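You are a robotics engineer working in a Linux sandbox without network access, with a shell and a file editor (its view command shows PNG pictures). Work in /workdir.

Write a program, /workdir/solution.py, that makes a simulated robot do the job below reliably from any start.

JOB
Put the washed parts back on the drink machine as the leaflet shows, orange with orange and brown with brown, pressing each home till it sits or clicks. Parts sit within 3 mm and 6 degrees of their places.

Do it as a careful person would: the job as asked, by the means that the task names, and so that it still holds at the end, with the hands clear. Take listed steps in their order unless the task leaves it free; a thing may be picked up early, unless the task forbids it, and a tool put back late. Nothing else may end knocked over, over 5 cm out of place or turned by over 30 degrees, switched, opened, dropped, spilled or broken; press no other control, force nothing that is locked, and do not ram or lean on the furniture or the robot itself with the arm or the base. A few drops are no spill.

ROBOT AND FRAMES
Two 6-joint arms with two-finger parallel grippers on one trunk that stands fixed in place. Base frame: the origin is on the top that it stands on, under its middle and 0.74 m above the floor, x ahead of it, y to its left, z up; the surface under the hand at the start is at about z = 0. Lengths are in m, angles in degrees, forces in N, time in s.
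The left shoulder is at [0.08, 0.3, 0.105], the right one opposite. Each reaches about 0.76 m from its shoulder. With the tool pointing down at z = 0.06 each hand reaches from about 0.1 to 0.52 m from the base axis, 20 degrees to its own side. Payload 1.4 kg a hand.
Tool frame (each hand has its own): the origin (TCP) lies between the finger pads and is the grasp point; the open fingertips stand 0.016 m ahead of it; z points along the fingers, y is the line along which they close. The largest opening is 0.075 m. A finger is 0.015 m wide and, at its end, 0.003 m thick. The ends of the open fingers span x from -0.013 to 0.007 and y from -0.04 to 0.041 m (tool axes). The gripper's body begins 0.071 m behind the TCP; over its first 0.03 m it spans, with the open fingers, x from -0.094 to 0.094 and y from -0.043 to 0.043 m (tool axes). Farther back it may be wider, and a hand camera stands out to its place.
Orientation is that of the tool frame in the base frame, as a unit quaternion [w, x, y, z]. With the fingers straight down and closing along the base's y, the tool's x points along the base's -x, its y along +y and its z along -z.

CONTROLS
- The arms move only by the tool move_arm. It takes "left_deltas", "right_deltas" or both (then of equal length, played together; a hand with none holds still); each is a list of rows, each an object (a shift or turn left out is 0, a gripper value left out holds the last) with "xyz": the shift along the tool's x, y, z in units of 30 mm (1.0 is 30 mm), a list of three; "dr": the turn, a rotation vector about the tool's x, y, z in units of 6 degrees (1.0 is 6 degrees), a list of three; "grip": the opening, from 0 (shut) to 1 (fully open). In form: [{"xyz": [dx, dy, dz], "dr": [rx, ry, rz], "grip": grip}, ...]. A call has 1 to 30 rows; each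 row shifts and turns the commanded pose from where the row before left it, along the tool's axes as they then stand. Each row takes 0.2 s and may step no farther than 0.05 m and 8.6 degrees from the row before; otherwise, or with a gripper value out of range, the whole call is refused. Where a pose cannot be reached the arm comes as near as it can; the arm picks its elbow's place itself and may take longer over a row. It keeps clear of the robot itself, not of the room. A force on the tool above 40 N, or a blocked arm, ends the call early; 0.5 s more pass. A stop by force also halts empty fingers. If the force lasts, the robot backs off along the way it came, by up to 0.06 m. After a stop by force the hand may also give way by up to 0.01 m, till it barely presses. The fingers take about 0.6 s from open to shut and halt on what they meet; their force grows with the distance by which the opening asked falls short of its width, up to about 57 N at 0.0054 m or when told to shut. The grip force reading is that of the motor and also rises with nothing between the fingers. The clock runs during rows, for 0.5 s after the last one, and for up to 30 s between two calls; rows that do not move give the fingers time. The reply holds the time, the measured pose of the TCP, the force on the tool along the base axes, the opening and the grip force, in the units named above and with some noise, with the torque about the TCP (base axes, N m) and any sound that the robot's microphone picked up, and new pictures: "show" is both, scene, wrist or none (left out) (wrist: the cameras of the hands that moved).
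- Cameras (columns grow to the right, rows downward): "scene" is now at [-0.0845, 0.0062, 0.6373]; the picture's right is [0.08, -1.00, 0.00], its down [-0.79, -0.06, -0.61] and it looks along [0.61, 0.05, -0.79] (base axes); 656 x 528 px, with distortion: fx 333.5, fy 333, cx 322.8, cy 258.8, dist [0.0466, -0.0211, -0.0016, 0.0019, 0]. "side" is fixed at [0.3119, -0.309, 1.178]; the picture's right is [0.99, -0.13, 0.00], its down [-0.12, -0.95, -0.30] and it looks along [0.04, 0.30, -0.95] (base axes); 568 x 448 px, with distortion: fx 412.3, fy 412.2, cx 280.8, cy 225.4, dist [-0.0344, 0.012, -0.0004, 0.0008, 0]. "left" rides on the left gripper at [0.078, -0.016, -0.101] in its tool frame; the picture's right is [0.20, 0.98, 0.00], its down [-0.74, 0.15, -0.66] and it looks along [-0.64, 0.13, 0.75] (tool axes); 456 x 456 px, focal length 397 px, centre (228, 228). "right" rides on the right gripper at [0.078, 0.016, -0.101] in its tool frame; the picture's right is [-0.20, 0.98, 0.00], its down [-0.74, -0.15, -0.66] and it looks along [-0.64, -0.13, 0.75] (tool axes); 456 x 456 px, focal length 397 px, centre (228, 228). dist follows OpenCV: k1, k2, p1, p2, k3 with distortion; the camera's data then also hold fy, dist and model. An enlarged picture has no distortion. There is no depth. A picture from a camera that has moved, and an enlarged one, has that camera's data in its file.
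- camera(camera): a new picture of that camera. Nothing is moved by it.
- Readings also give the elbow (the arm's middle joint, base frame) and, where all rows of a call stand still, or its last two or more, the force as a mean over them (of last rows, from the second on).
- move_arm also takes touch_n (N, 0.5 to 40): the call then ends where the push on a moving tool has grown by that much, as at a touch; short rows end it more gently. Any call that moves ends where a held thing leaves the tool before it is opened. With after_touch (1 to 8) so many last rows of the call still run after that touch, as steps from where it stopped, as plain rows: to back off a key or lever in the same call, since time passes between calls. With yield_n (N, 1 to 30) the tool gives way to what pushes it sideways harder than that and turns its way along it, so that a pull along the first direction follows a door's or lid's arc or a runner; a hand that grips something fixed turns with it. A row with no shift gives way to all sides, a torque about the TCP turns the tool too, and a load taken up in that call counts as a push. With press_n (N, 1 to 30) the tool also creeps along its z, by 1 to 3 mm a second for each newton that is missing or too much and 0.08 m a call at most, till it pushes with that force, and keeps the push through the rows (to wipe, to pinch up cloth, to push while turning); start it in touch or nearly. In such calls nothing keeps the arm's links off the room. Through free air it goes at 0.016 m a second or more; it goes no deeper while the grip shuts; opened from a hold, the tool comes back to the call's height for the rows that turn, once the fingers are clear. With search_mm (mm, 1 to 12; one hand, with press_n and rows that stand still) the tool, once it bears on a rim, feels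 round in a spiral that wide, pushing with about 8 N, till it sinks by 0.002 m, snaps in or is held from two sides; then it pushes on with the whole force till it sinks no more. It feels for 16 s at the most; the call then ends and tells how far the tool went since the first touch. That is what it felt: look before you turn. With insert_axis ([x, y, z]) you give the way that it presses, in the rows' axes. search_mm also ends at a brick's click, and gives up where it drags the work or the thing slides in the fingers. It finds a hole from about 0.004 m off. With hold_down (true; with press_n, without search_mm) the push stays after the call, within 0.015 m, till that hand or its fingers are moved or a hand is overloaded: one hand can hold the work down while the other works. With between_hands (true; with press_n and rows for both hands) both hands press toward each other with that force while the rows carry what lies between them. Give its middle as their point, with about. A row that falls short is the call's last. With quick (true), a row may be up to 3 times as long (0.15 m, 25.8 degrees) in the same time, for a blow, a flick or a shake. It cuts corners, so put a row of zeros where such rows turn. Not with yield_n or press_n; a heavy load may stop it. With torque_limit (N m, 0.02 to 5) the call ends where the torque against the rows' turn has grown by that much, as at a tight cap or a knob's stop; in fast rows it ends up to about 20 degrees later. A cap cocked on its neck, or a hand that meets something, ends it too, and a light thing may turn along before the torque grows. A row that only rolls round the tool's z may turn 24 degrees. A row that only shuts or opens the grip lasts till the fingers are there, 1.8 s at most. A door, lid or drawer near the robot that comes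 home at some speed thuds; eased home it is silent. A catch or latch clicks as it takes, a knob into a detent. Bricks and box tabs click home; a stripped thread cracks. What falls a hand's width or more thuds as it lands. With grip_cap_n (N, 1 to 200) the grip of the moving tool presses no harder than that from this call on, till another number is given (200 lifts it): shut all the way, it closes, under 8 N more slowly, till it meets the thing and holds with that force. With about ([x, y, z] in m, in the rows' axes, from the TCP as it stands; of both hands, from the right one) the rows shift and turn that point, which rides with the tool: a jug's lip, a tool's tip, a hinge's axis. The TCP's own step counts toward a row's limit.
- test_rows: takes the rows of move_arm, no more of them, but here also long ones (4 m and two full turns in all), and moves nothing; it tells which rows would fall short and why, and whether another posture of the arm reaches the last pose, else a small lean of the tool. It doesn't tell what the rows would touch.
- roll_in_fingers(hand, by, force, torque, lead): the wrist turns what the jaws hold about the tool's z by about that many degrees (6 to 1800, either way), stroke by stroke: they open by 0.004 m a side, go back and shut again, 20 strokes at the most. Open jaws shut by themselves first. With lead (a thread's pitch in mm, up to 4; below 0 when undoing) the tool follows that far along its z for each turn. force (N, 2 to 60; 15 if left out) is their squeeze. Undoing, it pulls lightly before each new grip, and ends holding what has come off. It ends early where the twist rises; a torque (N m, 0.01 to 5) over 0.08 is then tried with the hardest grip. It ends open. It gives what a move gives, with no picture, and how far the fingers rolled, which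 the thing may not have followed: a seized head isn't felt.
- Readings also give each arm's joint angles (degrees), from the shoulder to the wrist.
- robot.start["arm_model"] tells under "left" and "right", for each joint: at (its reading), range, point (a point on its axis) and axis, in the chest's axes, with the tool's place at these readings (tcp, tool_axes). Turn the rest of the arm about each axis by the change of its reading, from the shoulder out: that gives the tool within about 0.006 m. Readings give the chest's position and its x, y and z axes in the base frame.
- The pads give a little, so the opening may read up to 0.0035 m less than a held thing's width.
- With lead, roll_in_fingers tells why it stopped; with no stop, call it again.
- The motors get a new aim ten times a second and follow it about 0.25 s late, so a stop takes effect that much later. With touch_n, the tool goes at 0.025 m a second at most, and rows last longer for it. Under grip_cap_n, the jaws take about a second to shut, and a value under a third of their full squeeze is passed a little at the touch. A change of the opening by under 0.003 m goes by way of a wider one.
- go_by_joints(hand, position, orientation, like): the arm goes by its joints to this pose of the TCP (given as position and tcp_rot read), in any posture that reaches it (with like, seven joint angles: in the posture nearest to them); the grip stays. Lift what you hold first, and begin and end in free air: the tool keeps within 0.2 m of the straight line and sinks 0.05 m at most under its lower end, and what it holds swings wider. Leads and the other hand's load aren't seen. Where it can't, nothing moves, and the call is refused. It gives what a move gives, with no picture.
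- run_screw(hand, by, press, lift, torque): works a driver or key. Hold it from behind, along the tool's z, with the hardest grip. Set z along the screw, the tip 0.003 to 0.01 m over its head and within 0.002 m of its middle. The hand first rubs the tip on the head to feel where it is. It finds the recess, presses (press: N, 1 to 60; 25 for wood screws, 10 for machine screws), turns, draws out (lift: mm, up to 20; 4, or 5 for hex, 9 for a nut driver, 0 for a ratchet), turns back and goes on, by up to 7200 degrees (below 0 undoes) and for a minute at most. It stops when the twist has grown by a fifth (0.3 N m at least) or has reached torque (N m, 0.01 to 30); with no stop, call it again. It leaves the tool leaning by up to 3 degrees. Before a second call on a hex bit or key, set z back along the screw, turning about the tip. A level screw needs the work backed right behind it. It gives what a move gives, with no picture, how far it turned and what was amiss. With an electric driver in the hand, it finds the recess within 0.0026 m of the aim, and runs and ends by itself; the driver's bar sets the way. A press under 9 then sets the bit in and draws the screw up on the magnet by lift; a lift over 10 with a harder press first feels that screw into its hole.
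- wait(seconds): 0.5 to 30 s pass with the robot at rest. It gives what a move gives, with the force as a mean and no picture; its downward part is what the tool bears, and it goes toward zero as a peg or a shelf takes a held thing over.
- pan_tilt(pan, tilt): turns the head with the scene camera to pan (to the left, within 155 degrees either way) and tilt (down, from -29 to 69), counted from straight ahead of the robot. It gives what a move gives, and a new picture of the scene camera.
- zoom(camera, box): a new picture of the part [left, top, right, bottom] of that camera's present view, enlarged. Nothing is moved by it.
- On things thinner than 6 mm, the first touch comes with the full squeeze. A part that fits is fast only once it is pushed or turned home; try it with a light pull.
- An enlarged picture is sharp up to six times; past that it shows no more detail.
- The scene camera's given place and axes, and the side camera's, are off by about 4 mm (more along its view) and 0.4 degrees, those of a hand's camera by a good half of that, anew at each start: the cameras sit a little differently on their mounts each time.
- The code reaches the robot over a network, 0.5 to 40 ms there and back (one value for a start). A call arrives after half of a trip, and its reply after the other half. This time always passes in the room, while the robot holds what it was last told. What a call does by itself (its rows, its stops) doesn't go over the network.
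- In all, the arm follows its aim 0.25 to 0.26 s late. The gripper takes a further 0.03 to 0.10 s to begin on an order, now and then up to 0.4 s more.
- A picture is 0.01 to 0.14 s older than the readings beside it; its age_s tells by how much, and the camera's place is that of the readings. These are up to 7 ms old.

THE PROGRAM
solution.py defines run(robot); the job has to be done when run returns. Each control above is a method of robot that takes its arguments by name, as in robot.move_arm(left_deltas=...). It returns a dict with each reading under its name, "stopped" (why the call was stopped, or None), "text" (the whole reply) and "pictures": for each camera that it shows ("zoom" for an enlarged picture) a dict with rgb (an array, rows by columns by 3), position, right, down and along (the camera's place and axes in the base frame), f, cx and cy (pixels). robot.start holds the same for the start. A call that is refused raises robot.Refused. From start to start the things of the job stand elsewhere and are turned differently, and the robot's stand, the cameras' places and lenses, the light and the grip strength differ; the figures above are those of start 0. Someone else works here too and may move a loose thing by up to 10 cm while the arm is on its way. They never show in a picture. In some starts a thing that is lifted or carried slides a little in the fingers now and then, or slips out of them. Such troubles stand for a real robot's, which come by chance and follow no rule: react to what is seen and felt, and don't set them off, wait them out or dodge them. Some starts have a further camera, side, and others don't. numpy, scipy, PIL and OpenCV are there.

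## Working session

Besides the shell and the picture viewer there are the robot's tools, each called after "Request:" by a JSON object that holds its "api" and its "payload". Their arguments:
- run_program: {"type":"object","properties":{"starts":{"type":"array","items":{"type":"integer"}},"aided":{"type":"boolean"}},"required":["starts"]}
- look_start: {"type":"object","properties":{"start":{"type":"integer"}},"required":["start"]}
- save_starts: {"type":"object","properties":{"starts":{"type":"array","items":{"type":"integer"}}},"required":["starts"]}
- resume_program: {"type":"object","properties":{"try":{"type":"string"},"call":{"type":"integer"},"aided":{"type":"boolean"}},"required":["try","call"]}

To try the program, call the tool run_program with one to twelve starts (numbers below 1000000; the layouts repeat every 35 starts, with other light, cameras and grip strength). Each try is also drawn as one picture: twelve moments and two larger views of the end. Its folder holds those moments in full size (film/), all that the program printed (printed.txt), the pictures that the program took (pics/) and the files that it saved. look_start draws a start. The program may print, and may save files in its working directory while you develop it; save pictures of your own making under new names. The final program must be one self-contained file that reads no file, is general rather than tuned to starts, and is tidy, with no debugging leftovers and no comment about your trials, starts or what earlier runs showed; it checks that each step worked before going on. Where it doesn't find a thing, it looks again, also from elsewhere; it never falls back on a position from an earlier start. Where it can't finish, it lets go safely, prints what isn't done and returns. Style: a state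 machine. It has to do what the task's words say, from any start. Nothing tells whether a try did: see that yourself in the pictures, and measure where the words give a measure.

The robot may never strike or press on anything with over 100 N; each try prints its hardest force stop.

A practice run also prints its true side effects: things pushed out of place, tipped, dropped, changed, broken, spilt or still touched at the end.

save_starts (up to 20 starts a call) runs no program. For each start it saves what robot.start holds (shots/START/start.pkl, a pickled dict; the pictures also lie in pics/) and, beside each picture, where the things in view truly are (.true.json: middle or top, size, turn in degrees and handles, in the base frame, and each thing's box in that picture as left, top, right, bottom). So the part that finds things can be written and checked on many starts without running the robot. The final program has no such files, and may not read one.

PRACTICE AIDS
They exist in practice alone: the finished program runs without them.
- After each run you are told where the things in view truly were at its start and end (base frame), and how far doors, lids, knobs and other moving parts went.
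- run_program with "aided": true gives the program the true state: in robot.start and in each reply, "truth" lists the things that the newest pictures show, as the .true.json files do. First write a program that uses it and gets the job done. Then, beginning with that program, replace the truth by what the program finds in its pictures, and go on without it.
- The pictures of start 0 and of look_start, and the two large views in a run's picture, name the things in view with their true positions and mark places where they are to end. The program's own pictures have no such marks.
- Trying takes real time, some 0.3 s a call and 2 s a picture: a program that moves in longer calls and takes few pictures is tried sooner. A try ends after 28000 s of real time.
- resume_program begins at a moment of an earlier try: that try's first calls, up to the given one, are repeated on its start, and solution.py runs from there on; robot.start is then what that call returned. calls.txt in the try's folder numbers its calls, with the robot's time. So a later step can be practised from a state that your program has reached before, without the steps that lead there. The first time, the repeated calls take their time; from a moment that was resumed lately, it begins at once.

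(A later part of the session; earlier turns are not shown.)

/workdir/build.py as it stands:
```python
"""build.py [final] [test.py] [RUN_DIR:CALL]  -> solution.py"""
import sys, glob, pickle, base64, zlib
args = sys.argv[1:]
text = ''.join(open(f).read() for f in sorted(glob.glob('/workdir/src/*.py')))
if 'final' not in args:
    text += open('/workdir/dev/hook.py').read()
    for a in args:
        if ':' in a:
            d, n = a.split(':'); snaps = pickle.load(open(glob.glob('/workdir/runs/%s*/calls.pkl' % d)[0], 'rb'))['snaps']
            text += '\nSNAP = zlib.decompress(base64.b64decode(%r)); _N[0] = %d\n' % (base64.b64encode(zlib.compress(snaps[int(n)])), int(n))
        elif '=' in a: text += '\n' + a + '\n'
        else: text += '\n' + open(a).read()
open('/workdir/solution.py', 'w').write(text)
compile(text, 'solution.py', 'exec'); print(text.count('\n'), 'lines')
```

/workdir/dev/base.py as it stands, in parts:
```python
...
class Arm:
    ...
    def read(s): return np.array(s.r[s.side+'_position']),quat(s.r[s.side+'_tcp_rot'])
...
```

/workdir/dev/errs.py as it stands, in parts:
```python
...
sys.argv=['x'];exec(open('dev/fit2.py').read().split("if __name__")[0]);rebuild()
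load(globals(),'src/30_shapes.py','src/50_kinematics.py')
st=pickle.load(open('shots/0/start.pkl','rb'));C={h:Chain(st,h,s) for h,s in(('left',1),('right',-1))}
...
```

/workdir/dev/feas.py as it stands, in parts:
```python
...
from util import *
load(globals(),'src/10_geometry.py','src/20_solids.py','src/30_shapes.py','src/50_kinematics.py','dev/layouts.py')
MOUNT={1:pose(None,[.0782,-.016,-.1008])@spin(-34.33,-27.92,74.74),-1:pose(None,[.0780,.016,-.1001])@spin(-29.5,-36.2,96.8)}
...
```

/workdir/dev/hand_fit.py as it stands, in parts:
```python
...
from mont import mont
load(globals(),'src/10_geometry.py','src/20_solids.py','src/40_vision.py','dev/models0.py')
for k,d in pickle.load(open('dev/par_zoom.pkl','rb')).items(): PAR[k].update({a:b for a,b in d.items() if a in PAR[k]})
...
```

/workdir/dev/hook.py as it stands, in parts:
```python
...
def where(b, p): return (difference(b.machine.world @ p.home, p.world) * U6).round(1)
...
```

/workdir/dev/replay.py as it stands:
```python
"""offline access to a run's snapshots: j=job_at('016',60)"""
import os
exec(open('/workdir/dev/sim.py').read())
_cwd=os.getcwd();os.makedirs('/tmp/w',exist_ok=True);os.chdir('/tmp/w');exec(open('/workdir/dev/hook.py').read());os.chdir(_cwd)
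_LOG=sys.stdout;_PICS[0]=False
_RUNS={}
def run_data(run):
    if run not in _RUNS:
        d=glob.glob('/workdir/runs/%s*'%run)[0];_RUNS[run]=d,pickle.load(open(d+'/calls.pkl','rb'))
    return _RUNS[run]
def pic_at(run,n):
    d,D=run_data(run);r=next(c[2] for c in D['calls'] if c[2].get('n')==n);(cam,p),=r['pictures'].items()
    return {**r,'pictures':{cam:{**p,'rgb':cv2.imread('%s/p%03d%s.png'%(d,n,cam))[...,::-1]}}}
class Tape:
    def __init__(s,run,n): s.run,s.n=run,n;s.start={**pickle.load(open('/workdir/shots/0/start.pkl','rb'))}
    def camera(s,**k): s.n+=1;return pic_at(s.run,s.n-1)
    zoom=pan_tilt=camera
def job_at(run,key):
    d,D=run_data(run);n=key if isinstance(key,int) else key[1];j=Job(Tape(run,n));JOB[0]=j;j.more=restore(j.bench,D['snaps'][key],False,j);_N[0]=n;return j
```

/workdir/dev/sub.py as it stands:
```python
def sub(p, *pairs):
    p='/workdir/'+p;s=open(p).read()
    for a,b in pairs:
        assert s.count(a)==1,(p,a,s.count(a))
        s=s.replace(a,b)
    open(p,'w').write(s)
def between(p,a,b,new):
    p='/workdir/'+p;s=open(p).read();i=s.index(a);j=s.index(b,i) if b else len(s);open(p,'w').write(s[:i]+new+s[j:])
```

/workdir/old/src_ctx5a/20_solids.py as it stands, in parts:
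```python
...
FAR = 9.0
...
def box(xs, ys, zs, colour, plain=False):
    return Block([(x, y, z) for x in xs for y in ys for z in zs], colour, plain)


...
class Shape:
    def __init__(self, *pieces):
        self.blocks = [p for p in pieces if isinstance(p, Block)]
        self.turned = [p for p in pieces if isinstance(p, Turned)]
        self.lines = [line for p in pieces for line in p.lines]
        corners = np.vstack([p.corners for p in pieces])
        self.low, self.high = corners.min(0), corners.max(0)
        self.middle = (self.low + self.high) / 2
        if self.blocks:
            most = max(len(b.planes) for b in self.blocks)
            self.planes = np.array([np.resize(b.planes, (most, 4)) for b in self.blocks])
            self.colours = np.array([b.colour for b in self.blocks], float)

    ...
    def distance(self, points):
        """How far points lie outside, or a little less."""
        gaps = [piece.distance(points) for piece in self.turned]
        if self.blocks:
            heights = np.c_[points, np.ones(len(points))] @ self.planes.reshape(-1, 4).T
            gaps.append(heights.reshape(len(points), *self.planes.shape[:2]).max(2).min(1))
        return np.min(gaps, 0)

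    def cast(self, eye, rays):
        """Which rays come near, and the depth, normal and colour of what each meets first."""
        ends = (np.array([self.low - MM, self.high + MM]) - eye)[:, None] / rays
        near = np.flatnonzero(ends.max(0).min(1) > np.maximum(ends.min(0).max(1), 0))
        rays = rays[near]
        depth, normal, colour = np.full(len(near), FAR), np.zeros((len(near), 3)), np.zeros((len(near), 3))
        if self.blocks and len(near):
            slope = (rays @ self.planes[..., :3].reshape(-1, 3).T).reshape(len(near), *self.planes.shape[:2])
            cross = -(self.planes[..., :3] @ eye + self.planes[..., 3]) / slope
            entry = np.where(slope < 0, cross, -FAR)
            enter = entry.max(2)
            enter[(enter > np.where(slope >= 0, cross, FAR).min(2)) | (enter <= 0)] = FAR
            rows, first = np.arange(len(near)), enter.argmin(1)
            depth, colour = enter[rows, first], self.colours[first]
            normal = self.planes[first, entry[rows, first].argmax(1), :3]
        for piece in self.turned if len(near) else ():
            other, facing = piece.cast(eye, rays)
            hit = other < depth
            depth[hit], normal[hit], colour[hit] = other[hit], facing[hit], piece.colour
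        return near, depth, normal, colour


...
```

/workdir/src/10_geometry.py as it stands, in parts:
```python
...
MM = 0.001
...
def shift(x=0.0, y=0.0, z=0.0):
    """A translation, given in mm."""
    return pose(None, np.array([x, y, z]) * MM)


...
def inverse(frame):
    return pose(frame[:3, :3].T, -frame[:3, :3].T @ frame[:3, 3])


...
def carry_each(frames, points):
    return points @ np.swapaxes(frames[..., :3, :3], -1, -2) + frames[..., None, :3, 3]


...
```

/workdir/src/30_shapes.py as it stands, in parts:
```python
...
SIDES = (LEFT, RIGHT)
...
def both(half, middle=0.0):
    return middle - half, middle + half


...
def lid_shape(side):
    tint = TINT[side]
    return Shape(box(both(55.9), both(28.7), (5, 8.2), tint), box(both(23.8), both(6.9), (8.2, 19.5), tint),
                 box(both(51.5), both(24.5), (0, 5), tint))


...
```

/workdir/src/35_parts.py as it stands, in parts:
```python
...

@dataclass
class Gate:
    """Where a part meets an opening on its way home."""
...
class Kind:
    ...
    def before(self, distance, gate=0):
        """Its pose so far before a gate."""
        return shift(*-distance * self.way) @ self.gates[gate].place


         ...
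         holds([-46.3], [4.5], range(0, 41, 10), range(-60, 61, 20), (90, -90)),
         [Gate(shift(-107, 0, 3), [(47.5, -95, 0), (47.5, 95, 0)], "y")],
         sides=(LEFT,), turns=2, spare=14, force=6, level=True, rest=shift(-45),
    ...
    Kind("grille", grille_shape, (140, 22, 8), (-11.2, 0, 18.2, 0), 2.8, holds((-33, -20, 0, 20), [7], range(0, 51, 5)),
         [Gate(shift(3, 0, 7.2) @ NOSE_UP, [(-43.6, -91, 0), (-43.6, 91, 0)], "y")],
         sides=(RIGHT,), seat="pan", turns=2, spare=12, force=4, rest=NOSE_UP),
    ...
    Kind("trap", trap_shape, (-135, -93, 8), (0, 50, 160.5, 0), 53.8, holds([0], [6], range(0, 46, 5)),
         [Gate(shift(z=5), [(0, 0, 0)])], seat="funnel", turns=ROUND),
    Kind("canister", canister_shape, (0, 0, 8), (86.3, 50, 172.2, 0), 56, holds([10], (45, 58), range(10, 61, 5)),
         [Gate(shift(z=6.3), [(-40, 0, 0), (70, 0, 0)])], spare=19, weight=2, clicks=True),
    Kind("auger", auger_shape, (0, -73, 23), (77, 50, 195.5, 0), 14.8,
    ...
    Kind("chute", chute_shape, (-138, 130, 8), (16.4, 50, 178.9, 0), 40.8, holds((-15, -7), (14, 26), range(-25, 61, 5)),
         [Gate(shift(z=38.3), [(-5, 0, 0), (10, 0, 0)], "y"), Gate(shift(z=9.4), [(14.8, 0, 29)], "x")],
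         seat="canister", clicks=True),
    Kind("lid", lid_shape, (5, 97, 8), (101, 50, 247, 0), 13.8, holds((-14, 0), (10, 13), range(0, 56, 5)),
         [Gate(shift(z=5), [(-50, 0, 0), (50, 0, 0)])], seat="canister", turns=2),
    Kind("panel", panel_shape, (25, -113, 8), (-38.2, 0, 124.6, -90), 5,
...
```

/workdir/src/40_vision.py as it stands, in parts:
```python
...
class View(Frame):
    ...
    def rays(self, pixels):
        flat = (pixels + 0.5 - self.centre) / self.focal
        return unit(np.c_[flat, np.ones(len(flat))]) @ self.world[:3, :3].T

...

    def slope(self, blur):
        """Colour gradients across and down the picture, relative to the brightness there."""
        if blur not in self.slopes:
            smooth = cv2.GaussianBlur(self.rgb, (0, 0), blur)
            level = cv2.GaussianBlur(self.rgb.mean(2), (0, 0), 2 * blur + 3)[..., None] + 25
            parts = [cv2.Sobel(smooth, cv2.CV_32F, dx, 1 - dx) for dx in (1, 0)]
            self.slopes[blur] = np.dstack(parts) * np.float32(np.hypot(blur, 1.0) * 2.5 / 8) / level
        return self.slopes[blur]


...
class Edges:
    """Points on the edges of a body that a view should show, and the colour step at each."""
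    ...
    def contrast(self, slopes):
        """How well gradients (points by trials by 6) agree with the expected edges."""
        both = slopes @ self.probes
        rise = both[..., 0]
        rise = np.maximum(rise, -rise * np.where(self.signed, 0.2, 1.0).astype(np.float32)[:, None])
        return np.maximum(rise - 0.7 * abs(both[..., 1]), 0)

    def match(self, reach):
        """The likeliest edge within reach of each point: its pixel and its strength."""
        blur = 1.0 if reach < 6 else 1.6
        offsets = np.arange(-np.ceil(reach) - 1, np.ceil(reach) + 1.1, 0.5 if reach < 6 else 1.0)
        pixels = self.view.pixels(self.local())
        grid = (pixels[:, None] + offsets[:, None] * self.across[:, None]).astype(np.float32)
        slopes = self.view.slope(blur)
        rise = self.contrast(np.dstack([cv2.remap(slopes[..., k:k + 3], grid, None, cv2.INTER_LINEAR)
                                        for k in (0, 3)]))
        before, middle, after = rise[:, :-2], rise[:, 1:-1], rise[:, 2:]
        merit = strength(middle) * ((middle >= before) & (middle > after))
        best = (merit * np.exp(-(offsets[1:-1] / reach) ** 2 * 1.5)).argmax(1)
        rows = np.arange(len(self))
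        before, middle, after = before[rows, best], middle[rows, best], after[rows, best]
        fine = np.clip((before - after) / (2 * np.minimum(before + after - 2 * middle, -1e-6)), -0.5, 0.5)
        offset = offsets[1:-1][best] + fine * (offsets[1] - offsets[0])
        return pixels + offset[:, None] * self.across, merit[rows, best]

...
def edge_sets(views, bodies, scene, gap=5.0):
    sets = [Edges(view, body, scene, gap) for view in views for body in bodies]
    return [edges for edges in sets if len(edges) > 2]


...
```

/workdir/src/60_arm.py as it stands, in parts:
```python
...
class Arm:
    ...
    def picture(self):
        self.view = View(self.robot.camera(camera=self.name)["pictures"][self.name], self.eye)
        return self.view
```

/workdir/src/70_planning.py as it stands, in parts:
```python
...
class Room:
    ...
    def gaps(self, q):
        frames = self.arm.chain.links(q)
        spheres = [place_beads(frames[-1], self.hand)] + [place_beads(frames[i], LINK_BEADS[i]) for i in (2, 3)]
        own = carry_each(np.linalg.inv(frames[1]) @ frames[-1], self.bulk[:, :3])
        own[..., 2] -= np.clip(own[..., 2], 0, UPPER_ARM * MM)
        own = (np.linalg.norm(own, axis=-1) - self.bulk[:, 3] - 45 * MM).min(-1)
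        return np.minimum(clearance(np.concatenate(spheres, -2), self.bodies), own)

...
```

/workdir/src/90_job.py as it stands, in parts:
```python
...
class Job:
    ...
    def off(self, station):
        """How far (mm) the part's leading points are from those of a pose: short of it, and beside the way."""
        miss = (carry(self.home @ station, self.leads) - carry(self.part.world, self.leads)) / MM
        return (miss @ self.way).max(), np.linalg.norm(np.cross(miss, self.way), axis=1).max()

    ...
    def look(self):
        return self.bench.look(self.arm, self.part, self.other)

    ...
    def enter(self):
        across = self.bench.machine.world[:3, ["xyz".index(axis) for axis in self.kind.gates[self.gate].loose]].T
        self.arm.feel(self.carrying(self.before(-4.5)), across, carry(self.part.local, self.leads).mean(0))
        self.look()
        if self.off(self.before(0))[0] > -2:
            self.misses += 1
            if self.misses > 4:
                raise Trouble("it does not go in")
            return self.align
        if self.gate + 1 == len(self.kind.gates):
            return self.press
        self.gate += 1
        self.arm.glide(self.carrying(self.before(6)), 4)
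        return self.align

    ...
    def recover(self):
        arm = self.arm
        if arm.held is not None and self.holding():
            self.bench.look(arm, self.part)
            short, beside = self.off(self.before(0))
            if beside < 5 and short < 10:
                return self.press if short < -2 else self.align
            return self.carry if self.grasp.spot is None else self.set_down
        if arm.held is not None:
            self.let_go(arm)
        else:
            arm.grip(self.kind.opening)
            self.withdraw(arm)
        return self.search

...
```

View /tmp/a.jpg

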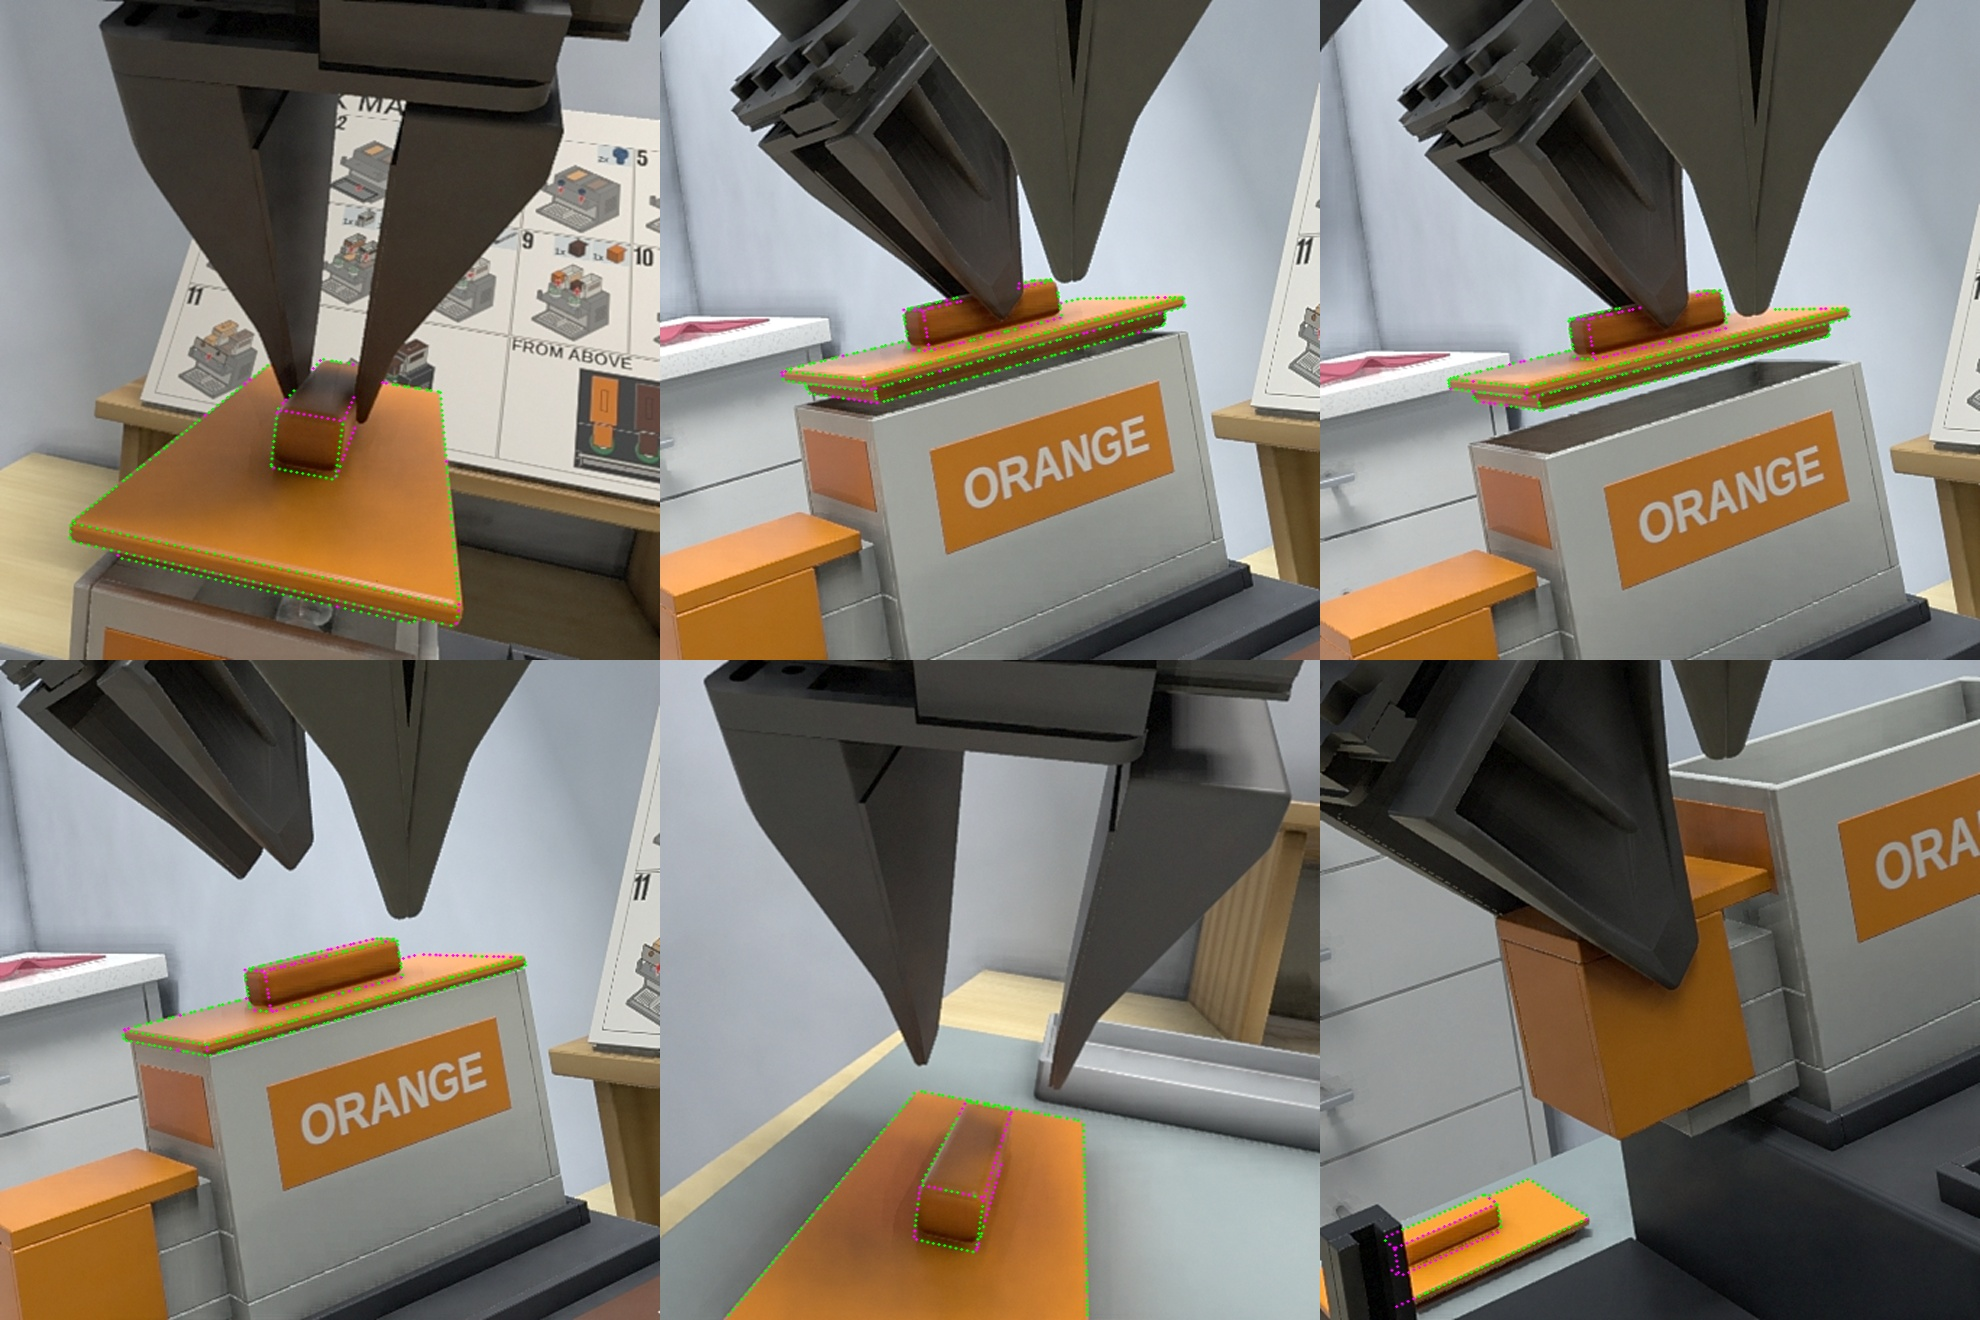

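```bash
cd /workdir && python3 - <<'E'
import cv2,numpy as np
print(cv2.__version__)
a=np.random.rand(50,50,6).astype(np.float32);g=(np.random.rand(5,7,2)*40).astype(np.float32)
try:
    r=cv2.remap(a,g,None,cv2.INTER_LINEAR);print(abs(r[...,3:]-cv2.remap(a[...,3:].copy(),g,None,cv2.INTER_LINEAR)).max())
except Exception as e: print(e)
exec(open('/workdir/dev/sub.py').read())
sub('src/40_vision.py',('''        slopes = self.view.slope(blur)
        rise = self.contrast(np.dstack([cv2.remap(slopes[..., k:k + 3], grid, None, cv2.INTER_LINEAR)
                                        for k in (0, 3)]))
''','''        rise = self.contrast(cv2.remap(self.view.slope(blur), grid, None, cv2.INTER_LINEAR))
'''),
('''    def slope(self, blur):''','''    def within(self, bodies):
        """Those of some bodies that may be in the picture."""
        local = carry_each(inverse(self.world) @ np.array([body.world for body in bodies]),
                           np.array([body.shape.bounds for body in bodies]))
        scaled = local[..., :2] * self.focal + local[..., 2:] * self.centre
        beyond = np.dstack([scaled < 0, scaled > local[..., 2:] * self.size]).all(1).any(1)
        return [body for body, out in zip(bodies, beyond) if not out]

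    def slope(self, blur):'''),
('''    sets = [Edges(view, body, scene, gap) for view in views for body in bodies]
''','''    sets = []
    for view in views:
        shown = view.within(scene)
        sets += [Edges(view, body, shown, gap) for body in bodies if body in shown]
'''))
sub('src/20_solids.py',('''        self.middle = (self.low + self.high) / 2
''','''        self.middle, self.bounds = (self.low + self.high) / 2, np.array(list(product(*zip(self.low, self.high))))
'''),
('''        ends = (np.array([self.low - MM, self.high + MM]) - eye)[:, None] / rays
        near = np.flatnonzero(ends.max(0).min(1) > np.maximum(ends.min(0).max(1), 0))
''','''        low, high = ((corner - eye)[:, None] / rays.T.copy() for corner in (self.low - MM, self.high + MM))
        near = np.flatnonzero(np.maximum(low, high).min(0) > np.minimum(low, high).max(0, initial=0))
'''),
('''            slope = (rays @ self.planes[..., :3].reshape(-1, 3).T).reshape(len(near), *self.planes.shape[:2])
            cross = -(self.planes[..., :3] @ eye + self.planes[..., 3]) / slope
            entry = np.where(slope < 0, cross, -FAR)
            enter = entry.max(2)
            enter[(enter > np.where(slope >= 0, cross, FAR).min(2)) | (enter <= 0)] = FAR
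            rows, first = np.arange(len(near)), enter.argmin(1)
            depth, colour = enter[rows, first], self.colours[first]
            normal = self.planes[first, entry[rows, first].argmax(1), :3]
''','''            slope = self.planes[..., :3] @ rays.T
            cross = -(self.planes @ [*eye, 1])[..., None] / slope
            entry = np.where(slope < 0, cross, -FAR)
            enter = entry.max(1)
            enter[(enter > np.where(slope >= 0, cross, FAR).min(1)) | (enter <= 0)] = FAR
            rows, first = np.arange(len(near)), enter.argmin(0)
            depth, colour = enter[first, rows], self.colours[first]
            normal = self.planes[first, entry[first, :, rows].argmax(1), :3]
'''),
('''            heights = np.c_[points, np.ones(len(points))] @ self.planes.reshape(-1, 4).T
            gaps.append(heights.reshape(len(points), *self.planes.shape[:2]).max(2).min(1))
''','''            gaps.append((self.planes @ np.vstack([points.T, np.ones(len(points))])).max(1).min(0))
'''))
sub('src/30_shapes.py',('''box(both(55.9), both(28.7), (5, 8.2), tint), box(both(23.8), both(6.9), (8.2, 19.5), tint),
                 box(both(51.5), both(24.5), (0, 5), tint))''','''box(both(55.9), both(28.7), (5, 8), tint), box(both(23.9), both(6.5), (8, 20.2), tint),
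                 box(both(50.8), both(23.9), (0, 5), tint))'''))
sub('src/35_parts.py',('''@dataclass
class Gate''','''def corners(xs, y):
    return [(x, s * y, 0) for x in xs for s in SIDES]


@dataclass
class Gate'''),
('[(47.5, -95, 0), (47.5, 95, 0)]','corners([47.5], 95)'),('[(-43.6, -91, 0), (-43.6, 91, 0)]','corners([-43.6], 91)'),
('Gate(shift(z=5), [(0, 0, 0)])','Gate(shift(z=5), corners(both(16), 16))'),('[(-40, 0, 0), (70, 0, 0)]','corners((-40, 70), 28)'),
('[(-5, 0, 0), (10, 0, 0)]','corners([-5], 19)'),('[(-50, 0, 0), (50, 0, 0)])], seat="canister", turns=2','corners(both(50), 24))], seat="canister", turns=2, clicks=True'),('(101, 50, 247, 0), 13.8','(101, 50, 247.2, 0), 13'))
sub('src/90_job.py',('self.before(-4.5)','self.before(-6)'),('if self.off(self.before(0))[0] > -2:','if self.off(self.before(0))[0] > -1.5:'),('if short < -2 else','if short < -1.5 else'))
E
cat > /tmp/c.py <<'E'
exec(open('/workdir/dev/replay.py').read())
import cProfile,pstats
j=job_at('021',('pre',221));pr=cProfile.Profile();pr.enable();j.look();pr.disable();pstats.Stats(pr).sort_stats('tottime').print_stats(6)
for n in (121,163,178): j=job_at('021',('pre',n));j.look()
E
python3 /tmp/c.py 2>&1 | cut -c1-190
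```

```text
4.12.0
0.0
[221 3s]   look l+ 0.73 hand [ 0.   0.4 -0.3  0.1  0.1 -0.2] subj 0.62 [-0.7 -0.1  0.3 -0.3  0.1  0.2] AT [-0.4  0.1  8.  -0.   0.3  0.4] 2.3s 
         delta [-0.   -1.25  1.82  0.06 -1.3   0.63] machine:0.78/538 pan:0.70/173 Lcanister:0.75/834 Llid:0.62/621 Lchute:0.39/106 mat:0.42/3
         343487 function calls (331890 primitive calls) in 2.332 seconds

   Ordered by: internal time
   List reduced from 336 to 6 due to restriction <6>

   ncalls  tottime  percall  cumtime  percall filename:lineno(function)
     1418    0.293    0.000    0.655    0.000 <string>:260(cast)
     9053    0.223    0.000    0.223    0.000 {method 'reduce' of 'numpy.ufunc' objects}
     1253    0.155    0.000    0.155    0.000 <string>:600(pixels)
      493    0.117    0.000    0.218    0.000 <string>:211(cast)
        3    0.107    0.036    0.514    0.171 <string>:776(sweep)
       20    0.087    0.004    0.087    0.004 {GaussianBlur}


[121 5s]   look l+ 0.74 hand [ 0.3 -0.  -0.5  0.1 -0.1  0.3] subj 0.72 [-2.2  0.  -0.  -0.1  0.4  0.3] AT [-2.6 -0.  42.3 -0.1  0.4  0.2] 1.9s 
         delta [ 0.6  -1.12  1.33  0.54 -1.28  1.25] machine:0.75/938 pan:0.77/257 Lcanister:0.75/553 Lauger:0.60/90 Lchute:0.72/402 mat:0.64/73 Llid:0.96/3
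[163 8s]   look l+ 0.74 hand [ 0.4  0.6 -1.   0.  -0.1 -0.2] subj 0.79 [-1.5 -0.4  0.3 -0.5  0.6  0.1] AT [-0.8 -1.4  7.7 -1.5  0.2 -0. ] 2.6s 
         delta [ 0.34 -1.01  1.09  0.65 -1.22  1.26] machine:0.77/1097 pan:0.75/152 Lcanister:0.70/452 Lchute:0.79/400 mat:0.65/116 Llid:0.68/133
[178 9s]   look l+ 0.72 hand [ 1.4  0.2 -3.1 -0.   0.1  0.2] subj 0.75 [-0.3 -0.3  0.7  0.3 -0.9  0.4] AT [-0.3 -0.3  0.7  0.3 -0.9  0.4] 1.7s 
         delta [ 1.06 -0.75  0.6   1.59 -1.18  2.02] machine:0.78/977 pan:0.62/143 Lcanister:0.59/518 Lchute:0.75/380 mat:0.73/142 Llid:0.69/134
```

```bash
cd /workdir && python3 build.py STRICT=1 "ONLY=['pan','grille','panel']"
```

```text
1935 lines
```

Request:
{"api": "run_program", "payload": {"starts": [0,5]}}

```text
start 0: the program ran to its end; ended at 124 s after 67 calls; force stops 0; side effects: dm pan is still touched; picture: runs/022_start0/film.png
truly, at the start (base frame, m): mixing funnel middle [0.246, 0.306, 0.028], turned -90.0 degrees; steam trap middle [0.25, 0.223, 0.016], turned -90.0 degrees; auger middle [0.385, 0.242, 0.023], turned -90.0 degrees; mixing funnel middle [0.298, -0.243, 0.028], turned -90.0 degrees; steam trap middle [0.302, -0.16, 0.016], turned -90.0 degrees; auger middle [0.437, -0.18, 0.023], turned -90.0 degrees; drip pan middle [0.526, 0.306, 0.017], turned -90.0 degrees; drip grille middle [0.578, -0.274, 0.019], turned -90.0 degrees; front panel middle [0.462, -0.139, 0.036], turned 0.0 degrees; outlet nozzle middle [0.246, 0.373, 0.025], turned -90.0 degrees; orange canister middle [0.386, 0.315, 0.048], turned -90.0 degrees; powder chute middle [0.248, 0.446, 0.03], turned -90.0 degrees; canister lid middle [0.391, 0.412, 0.019], turned -90.0 degrees; outlet nozzle middle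 [0.298, -0.31, 0.025], turned -90.0 degrees; cocoa canister middle [0.438, -0.253, 0.048], turned -90.0 degrees; powder chute middle [0.3, -0.383, 0.03], turned -90.0 degrees
truly, at the end (base frame, m): mixing funnel middle [0.246, 0.306, 0.028], turned -90.0 degrees; steam trap middle [0.25, 0.223, 0.016], turned -90.0 degrees; auger middle [0.385, 0.242, 0.023], turned -90.0 degrees; mixing funnel middle [0.298, -0.243, 0.028], turned -90.0 degrees; steam trap middle [0.302, -0.16, 0.016], turned -90.0 degrees; auger middle [0.437, -0.18, 0.023], turned -90.0 degrees; drip pan middle [0.218, 0.04, 0.018], turned -91.0 degrees; drip grille middle [0.578, -0.274, 0.019], turned -90.0 degrees; front panel middle [0.462, -0.139, 0.036], turned 0.0 degrees; outlet nozzle middle [0.246, 0.373, 0.025], turned -90.0 degrees; orange canister middle [0.386, 0.315, 0.048], turned -90.0 degrees; powder chute middle [0.248, 0.446, 0.03], turned -90.0 degrees; canister lid middle [0.391, 0.412, 0.019], turned -90.0 degrees; outlet nozzle middle [0.298, -0.31, 0.025], turned -90.0 degrees; cocoa canister middle [0.438, -0.253, 0.048], turned -90.0 degrees; powder chute middle [0.3, -0.383, 0.03], turned -90.0 degrees

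start 5: the program ran to its end; ended at 389 s after 202 calls; force stops 0; side effects: none; picture: runs/022_start5/film.png
truly, at the start (base frame, m): mixing funnel middle [0.222, 0.303, 0.028], turned -89.0 degrees; steam trap middle [0.228, 0.22, 0.016], turned -89.0 degrees; auger middle [0.362, 0.241, 0.023], turned -89.0 degrees; mixing funnel middle [0.289, -0.258, 0.028], turned -83.0 degrees; steam trap middle [0.283, -0.175, 0.016], turned -83.0 degrees; auger middle [0.42, -0.178, 0.023], turned -83.0 degrees; drip pan middle [0.502, 0.307, 0.017], turned -89.0 degrees; drip grille middle [0.57, -0.255, 0.019], turned -83.0 degrees; front panel middle [0.44, -0.135, 0.036], turned 7.0 degrees; outlet nozzle middle [0.221, 0.37, 0.025], turned -89.0 degrees; orange canister middle [0.362, 0.314, 0.048], turned -89.0 degrees; powder chute middle [0.222, 0.443, 0.03], turned -89.0 degrees; canister lid middle [0.366, 0.411, 0.019], turned -89.0 degrees; outlet nozzle middle [0.297, -0.324, 0.025], turned -83.0 degrees; cocoa canister middle [0.429, -0.25, 0.048], turned -83.0 degrees; powder chute middle [0.308, -0.396, 0.03], turned -83.0 degrees
truly, at the end (base frame, m): mixing funnel middle [0.222, 0.303, 0.028], turned -89.0 degrees; steam trap middle [0.228, 0.22, 0.016], turned -89.0 degrees; auger middle [0.362, 0.241, 0.023], turned -89.0 degrees; mixing funnel middle [0.289, -0.258, 0.028], turned -83.0 degrees; steam trap middle [0.283, -0.175, 0.016], turned -83.0 degrees; auger middle [0.42, -0.178, 0.023], turned -83.0 degrees; drip pan middle [0.277, 0.04, 0.017], turned -90.0 degrees; drip grille middle [0.279, 0.04, 0.033], turned -91.0 degrees; front panel middle [0.251, 0.04, 0.153], turned -90.0 degrees; outlet nozzle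 middle [0.221, 0.37, 0.025], turned -89.0 degrees; orange canister middle [0.362, 0.314, 0.048], turned -89.0 degrees; powder chute middle [0.222, 0.443, 0.03], turned -89.0 degrees; canister lid middle [0.366, 0.411, 0.019], turned -89.0 degrees; outlet nozzle middle [0.297, -0.324, 0.025], turned -83.0 degrees; cocoa canister middle [0.429, -0.25, 0.048], turned -83.0 degrees; powder chute middle [0.308, -0.396, 0.03], turned -83.0 degrees
```

```bash
cd /workdir; cat > lg <<'E'
#!/bin/bash
# lg RUN [all]: compact log
f=$(ls -d /workdir/runs/$1*|head -1)/log.txt
if [ -n "$2" ]; then pat='^         '; else pat='^         |  \. [lr] [0-9]+ +t .*/[0-9]+ *$'; fi
grep -vE "$pat" $f | sed -e 's/delta \[[^]]*\]//' -e 's/  */ /g' -e 's/\[ /[/g' -e 's/ [0-9.]*s *$//' -e 's/\.\([] ]\)/\1/g' -e 's/-0\([] ]\)/0\1/g' | cut -c1-${W:-200}
E
./lg 022 all
```

```text
[0 0s] == survey pan
[1 1s]  l 0 {'hand': 'left', 'position': [0.39809992364550534, 0.2928000931510639, 0.10840002401290907], 'orientation': [-0.005118461167092124, -0.0020254350796811045, 0.9999555972236859, -0.007648695
[2 6s]  l 13 t 4.0 F [-0.2, -0.5, -1.1] w 75.0/0
[3 7s]  r 0 {'hand': 'right', 'position': [0.3990997894718363, -0.2932999531333854, 0.12170017322387419], 'orientation': [-0.007246471410886421, 0.0025335045828275816, 0.9999462708015928, 0.0069660258
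[4 11s]  r 13 t 7.9 F [0.1, 1.2, -0.7] w 75.0/0
[10 35s]  l 14 t 16.9 F [0.6, -0.2, 1.8] w 75.0/0
[11 38s] look l 0.68 hand [8.1 6.1 3.4 -0.3 4.2 -1.9]
[12 44s]  l 7 t 21.4 F [1.0, -0.2, 1.8] w 75.0/0
[13 45s] look l 0.69 hand [-3.9 -4.1 -1.3 0.3 -0.2 -0.1]
[15 52s]  r 16 t 25.8 F [-0.3, -0.1, 0.2] w 75.0/0
[16 56s] look r 0.66 hand [2.1 -4.3 1.2 1.2 4.1 -1.3]
[17 62s]  r 8 t 30.7 F [-0.3, -0.2, 0.1] w 75.0/0
[18 64s] look r 0.7 hand [-1.7 5.6 -3.7 -0.2 -0.2 0.1]
[18 64s] == plan pan
[18 64s] == pick pan grasp left 3.4 [-46 -55 22 116 116 -21] False
[19 73s]  l 20 t 36.7 F [-5.3, 0.4, -2.3] w 17.0/0
[20 77s] look l 0.47 hand [-1 2 -9.3 1.2 -2.8 -1.3] subj 0.49 [-0.2 -1.2 0 0 0 1.3]
[21 84s]  l 7 t 41.3 F [2.1, 0.2, 2.2] w 16.9/0
[22 87s]  l 2 t 42.4 F [1.7, -0.1, 0.8] w 2.4/57
[23 89s] look l 0.54 hand [2.1 -0.5 -0.5 -0.6 -0.4 -0.3] subj 0.42 [-0.4 0.6 -0.2 0 0.3 0.8]
[24 95s]  l 6 t 45.0 F [4.0, -1.9, -1.8] w 2.4/57
[25 96s] in hand 0.48 True [-0.2 -0.5 -4.8 -3.2 -0.5 0.3]
[25 97s] look l 0.52 hand [-1.9 -1.2 0.1 0.2 0.1 0.5] subj 0.70 [-0.8 -0.4 -5 -3.3 -0.3 0.4]
[25 97s] == carry pan
[26 108s]  r 20 t 50.7 F [1.3, -0.6, 1.2] w 0.0/44
[27 111s] look r 0.58 hand [9.4 2 1.2 -0.2 0.4 0.2]
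[27 113s] route 7
[28 134s]  l 30 t 60.7 F [1.3, -6.2, 1.0] w 2.4/57
[29 138s]  l 6 t 62.5 F [0.1, 0.8, -0.9] w 2.4/57
[32 145s] in hand 0.37 False [0 0 0 0 0 0]
[32 145s] look l+ 0.55 hand [6.1 -0.6 2.7 0.1 0.5 -1.5] subj 0.37 [-0.2 0.5 0.6 0.3 0.1 0.1] AT [-124.8 7.8 -1.5 1 0.9 1.5]
[32 145s] == align pan
[33 155s]  l 8 t 68.6 F [0.3, 0.2, -0.8] w 2.4/57
[34 161s]  l 8 t 70.8 F [-1.1, 3.2, -1.8] w 2.4/57
[35 166s]  l 8 t 72.9 F [0.1, 1.2, -1.2] w 2.4/56
[36 170s]  l 8 t 75.1 F [-1.4, 1.1, -0.9] w 2.4/57
[39 176s] in hand 0.47 False [0 0 0 0 0 0]
[39 176s] look l+ 0.55 hand [5.3 0 0.5 -0.5 0.3 0.2] subj 0.45 [-0.2 0 -0.6 -0.4 0.1 0.3] AT [-110.7 4.3 1.4 0 -0.4 0.3]
[40 185s]  l 8 t 79.9 F [0.0, 2.0, -1.7] w 2.4/57
[43 190s] in hand 0.49 False [0 0 0 0 0 0]
[43 190s] look l+ 0.56 hand [-0.1 0 -0.3 0.2 -0.3 0.2] subj 0.46 [-0.2 -0.2 0.6 0.5 0.1 0.2] AT [-110.8 -0.6 2.8 0.1 0.2 0 ]
[43 190s] == enter pan
[44 207s]  l 27 t 88.2 F [-1.5, 4.9, -0.8] w 2.3/57
[47 213s] in hand 0.55 False [0 0 0 0 0 0]
[47 213s] look l+ 0.56 hand [5.3 -0.7 -3.6 -0.1 0.5 -0.2] subj 0.42 [-0.6 2 0.9 -0.1 0.2 0 ] AT [-109.2 13.9 6.1 1.3 2.1 1.1]
[47 213s] == align pan
[48 222s]  l 8 t 93.3 F [0.2, 0.4, -1.8] w 2.1/57
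[49 226s]  l 8 t 95.5 F [0.4, 1.2, -0.1] w 2.1/57
[50 230s]  l 8 t 97.6 F [-0.4, 1.4, -0.7] w 2.1/57
[51 234s]  l 8 t 99.8 F [-0.6, 2.3, -3.0] w 2.1/57
[54 240s] in hand 0.52 False [0 0 0 0 0 0]
[54 240s] look l+ 0.59 hand [2.2 0.3 -0.6 -0.1 0.2 0.9] subj 0.44 [0.4 0.1 0.8 0.3 0.1 -1 ] AT [-108.3 2.7 2.9 0.7 -0.2 -2 ]
[55 248s]  l 8 t 104.6 F [-2.0, 3.9, -1.9] w 2.1/57
[58 254s] in hand 0.54 False [0 0 0 0 0 0]
[58 254s] look l+ 0.61 hand [1.6 0.6 -0.8 -0.1 0.1 0.1] subj 0.48 [0 0 -0.5 -0.4 0.1 0 ] AT [-109.3 1.3 3 -0.5 -0.1 0.1]
[59 262s]  l 8 t 109.5 F [0.2, 2.4, -1.0] w 2.1/57
[62 269s] in hand 0.54 False [0 0 0 0 0 0]
[62 269s] look l+ 0.6 hand [0.9 -0.6 -0.2 0 0.1 0.3] subj 0.48 [0.2 -0.3 -0.4 -0.1 -0.1 -0.1] AT [-110.2 0.6 3.2 0.1 -0.1 -0.4]
[62 269s] == enter pan
[63 287s]  l 27 t 119.0 F [0.8, 1.5, -1.1] w 2.1/56
[66 294s] look l+ 0.6 hand [0 0.8 -0.1 0 0 0 ] subj 0.52 [0 -0.4 -0.3 0 -0.1 0.2] AT [-100 -2.8 4 -0.3 0.2 -0.1]
[66 294s] == press pan
[67 304s]  l 24 t 124.5 F [-3.7, 6.3, -3.5] w 2.1/57 left hand out of reach, approached as far as the arm can: row 12 (row 12: the arm would meet the other arm; short by 0.003 m and 0.0 degrees)
[67 304s] TROUBLE Trouble('the pose is out of reach') ['press', 'push', 'send', 'call']
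[67 304s] END
```

```bash
cd /workdir && sed -i 's#runs/$1\*#runs/$1*#' lg && ./lg 022_start5 | tail -n +12; stat -c '%y %n' runs/022*/p005* runs/022*/calls.pkl; nproc
```

```text
[25 96s] look l 0.55 hand [1 0 1.5 0.1 -0.1 -0.2] subj 0.63 [0.4 -0.1 0.1 0.2 0 -0.2]
[25 96s] == carry pan
[27 110s] look r 0.64 hand [1.8 0.7 -1.2 0.4 -0.1 -0.5]
[27 112s] route 7
[32 142s] look l+ 0.68 hand [4.4 -6.2 3.8 0.7 0.3 -0.2] subj 0.55 [-0.1 -0.9 1.1 1.1 0 0.1] AT [-130.3 4.6 -2.5 2 1.2 0.1]
[32 142s] == align pan
[39 170s] in hand 0.54 False [0 0 0 0 0 0]
[39 170s] look l+ 0.69 hand [0.6 0.4 0.2 -0.4 0.4 0.2] subj 0.53 [0.2 0 -0.9 -0.6 -0.1 0.2] AT [-109.6 -0.8 2.1 -0.2 -0.4 0.2]
[39 170s] == enter pan
[43 193s] in hand 0.54 False [0 0 0 0 0 0]
[43 193s] look l+ 0.69 hand [0.4 0.2 -0.1 -0.1 0.2 -0.1] subj 0.54 [0.1 -0.1 -0.3 -0.1 0 0 ] AT [-100.9 1.6 4.6 0.3 0.4 -0.4]
[43 193s] == press pan
[48 216s] in hand 0.54 False [0 0 0 0 0 0]
[48 216s] look l+ 0.7 hand [-0.1 -0.5 0.9 -0.2 -0.3 0.2] subj 0.53 [-0.2 0.7 0.7 0.2 0.1 -0.2] AT [-38.2 -0.7 3.7 -1 -2 -0.1]
[48 216s] == release pan
[53 231s] look l+ 0.58 hand [-2 -0.6 0 0.4 -0.2 -0.4] subj 0.45 [0.4 0 -2.4 0.1 1 -0.2] AT [-37.7 -0.7 1.3 -0.9 -1.1 -0.3]
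[53 231s] == shove pan
[57 244s] look l+ 0.7 hand [4.5 -3.4 -3.8 -0.4 0.4 0.4] subj 0.64 [-0.2 0 -0.4 0.4 0.6 0.3] AT [-37.9 -0.7 0.9 -0.5 -0.4 0 ]
[66 274s] look l+ 0.74 hand [-1.6 1.8 0.7 -0.3 -0.5 0.2] subj 0.75 [-0.3 0.1 0.4 0 -0.2 -0.1] AT [-0.3 0.1 0.4 0 -0.2 -0.1]
[66 274s] == check pan
[66 274s] == plan grille
[66 277s] == pick grille grasp right 9.2 [-25 0 24 0 165 0] [80 120 0 0 0 90]
[68 294s] look r 0.61 hand [-0.6 -0.4 1 -0.3 -0.1 0.2] subj 0.52 [1.1 -0.2 0 0 0 -0.5]
[71 302s] look r 0.54 hand [-0.3 2.2 -1.1 -0.2 0 -0.2] subj 0.31 [0 -0.7 0 -0.1 0 0.5]
[73 309s] in hand 0.33 True [3.3 0.7 -7.3 0.4 2.8 0.9]
[73 309s] look r 0.74 hand [0.3 1.3 -0.8 0 0 -0.2] subj 0.46 [3 0.9 -7.1 0.2 2.1 0.6]
[73 309s] == set_down grille
[74 332s] route 5
[77 360s] in hand 0.48 False [0 0 0 0 0 0]
[77 360s] look r 0.61 hand [6 -2.2 3.9 0.2 1.3 -0.2] subj 0.48 [0.3 0 0.1 -0.2 0.6 -0.7]
[80 371s] look r 0.64 hand [0.6 -1.1 -0.3 0.1 0 0.1] subj 0.56 [0.9 0.1 -0.3 0.1 -1.3 -0.2]
[82 376s] == plan grille
[82 376s] == pick grille grasp right 3.9 [-40 0 23 0 135 0] False
[84 383s] look r 0.48 hand [3.5 3.4 -0.9 -0.1 0.9 -0.6] subj 0.44 [-2.6 1.3 0 0 0 0.1]
[87 391s] look r 0.6 hand [2.5 -1.4 -0.7 0.2 0.1 0 ] subj 0.61 [0 -1.3 -0.1 -0.1 0 0.2]
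[89 397s] in hand 0.53 False [0 0 0 0 0 0]
[89 397s] look r 0.61 hand [0.6 -1.7 1.1 0.2 0 0 ] subj 0.53 [0 -0.3 0 0 0.1 0.2]
[89 397s] == carry grille
[91 411s] look l 0.62 hand [0.1 -0.5 -4.9 -0.2 -0.3 0.3]
[91 414s] route 4
[95 441s] look r+ 0.71 hand [2.6 1 4.2 -0.2 0.5 -0.6] subj 0.56 [-3.1 0 0.6 0.4 0.3 0.5] AT [-1.9 2.3 22.7 0.1 -8.3 1.7]
[95 441s] == align grille
[102 473s] look r+ 0.74 hand [0.1 0.1 0.8 0.3 -0.5 0.2] subj 0.56 [-1.4 0.2 0.1 0.1 0.5 0.2] AT [0.6 -1.9 16.1 -0.1 -10 -0.2]
[107 494s] look r+ 0.73 hand [0.1 0.1 0.3 0.1 -0.2 0.1] subj 0.56 [-0.5 0 -0.2 -0.1 0.3 -0.2] AT [2.6 -0.3 16.2 -0.4 -9.9 -0.3]
[107 494s] == enter grille
[111 518s] in hand 0.55 False [0 0 0 0 0 0]
[111 518s] look r+ 0.73 hand [-0.7 0.6 -0.1 -0.1 -0.1 0.1] subj 0.55 [-0.6 -0.6 -0.4 0.3 0.3 -0.9] AT [3.2 5.4 11.4 2.3 -10.4 -1.2]
[111 518s] == align grille
[118 550s] look r+ 0.72 hand [0.7 0.2 -0.4 -0.1 -0.1 0 ] subj 0.56 [0.8 0.3 0.3 0 -0.1 0.9] AT [0.4 -0.1 18.1 0.2 -10.1 1 ]
[125 580s] look r+ 0.73 hand [-0.5 -0.4 0.8 0.2 0 0.1] subj 0.56 [-0.9 0.1 -0.2 -0.2 0.3 -0.5] AT [2.9 -1 15.9 -0.3 -9.6 -0.8]
[132 609s] look r+ 0.71 hand [0.5 0.5 -0.6 -0.1 0 -0.1] subj 0.56 [1.1 0.2 0.2 -0.1 -0.4 0.5] AT [1.1 3.5 21.2 0.4 -10.5 0.8]
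[132 609s] == enter grille
[136 637s] in hand 0.55 False [0 0 0 0 0 0]
[136 637s] look r+ 0.74 hand [0.5 0.3 -2.6 -0.4 0.4 0 ] subj 0.54 [2.1 -0.3 -0.5 -0.3 0 -0.7] AT [3 -1.1 10.4 0.6 -9.8 -1 ]
[136 637s] == press grille
[141 661s] in hand 0.55 False [0 0 0 0 0 0]
[141 661s] look r+ 0.73 hand [0.3 -0.2 0.2 0 0.1 -0.2] subj 0.55 [0.1 -0.2 -0.3 -0.1 -0.4 -0.2] AT [2.6 -2.1 8.8 0 -10.3 -0.6]
[141 662s] == release grille
[146 682s] look r+ 0.59 hand [-0.4 -0.1 0.7 0.3 0.1 -0.1] subj 0.41 [0.9 0.4 0.1 -0.1 0.2 0.2] AT [0.9 0.4 0.1 -0.1 0.2 0.2]
[146 682s] == check grille
[146 682s] == plan panel
[146 682s] == pick panel grasp left 3.6 [-82 0 55 0 130 0] False
[146 686s] route 7
[150 712s] look l 0.7 hand [9.7 -1.3 2.4 -0.2 0.1 0.3] subj 0.53 [0.1 0.3 0 0 0 0.3]
[153 720s] look l 0.67 hand [-1.3 0.8 2.2 -0.1 -0.1 -0.1] subj 0.59 [0.2 1.1 0 -0.8 0 0.5]
[155 726s] look l 0.75 hand [-0.1 0.8 0.6 -0.2 -0.1 -0.1] subj 0.78 [-0.3 -0.6 -0.3 -0.6 0.3 -0.1]
[155 726s] == carry panel
[159 755s] look r 0.65 hand [1.2 1.9 -0.6 -0.1 0.1 -0.2]
[163 765s] look l+ 0.74 hand [0.6 -1.5 0.5 0.4 0.2 -0.3] subj 0.83 [0.2 0.5 1.1 1.5 -0.3 -0.2] AT [-0.6 -1.7 49.8 0.8 0.2 -0.4]
[163 765s] == align panel
[170 786s] look l+ 0.73 hand [-0.4 -1 0.7 0.2 0 0.2] subj 0.83 [-0.2 0 -0.1 0 0 0 ] AT [0.6 -1.4 38.6 0 0.1 -0.3]
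[176 806s] look l+ 0.73 hand [0 0.6 -0.4 -0.1 0 -0.1] subj 0.82 [0 0 -0.1 0 0 0 ] AT [-0.7 0.6 39.2 0 0.1 0.2]
[181 821s] look l+ 0.74 hand [0.1 -0.2 0 0 0 0 ] subj 0.82 [0 0 0 0.1 0 0 ] AT [-0.3 0 38.7 -0.1 0.1 0 ]
[181 821s] == enter panel
[185 841s] look l+ 0.74 hand [-0.2 0.2 0.4 0 0 -0.2] subj 0.82 [-0.6 -0.2 0 0.1 0 -0.1] AT [-0.4 1 28.6 0.3 0.2 0 ]
[185 841s] == press panel
[190 857s] look l+ 0.72 hand [0.2 -0.7 -2 -0.3 0.1 -0.2] subj 0.77 [1.8 1.3 -0.1 0.9 -0.1 0 ] AT [0.2 0.9 1.3 0.9 0.2 0.2]
[195 872s] look l+ 0.73 hand [-0.4 -1 0.5 0.3 0 0 ] subj 0.82 [0.1 0.1 -0.1 0.1 0 0 ] AT [-0.1 1.1 1.4 1.1 0 0 ]
[195 872s] == release panel
[200 881s] look l+ 0.75 hand [-0.1 0.1 -0.4 -0.1 0 0 ] subj 0.84 [-0.6 0.9 1 1.6 0 0 ] AT [-0.6 0.9 1 1.6 0 0 ]
[200 881s] == check panel
[200 881s] == plan 
[200 881s] == finish 
[202 893s] END
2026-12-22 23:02:57.779943326 +0000 runs/022_start0/p005scene.png
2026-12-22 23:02:53.831943503 +0000 runs/022_start5/p005scene.png
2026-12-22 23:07:46.807930346 +0000 runs/022_start0/calls.pkl
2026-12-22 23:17:29.423904181 +0000 runs/022_start5/calls.pkl
2
```

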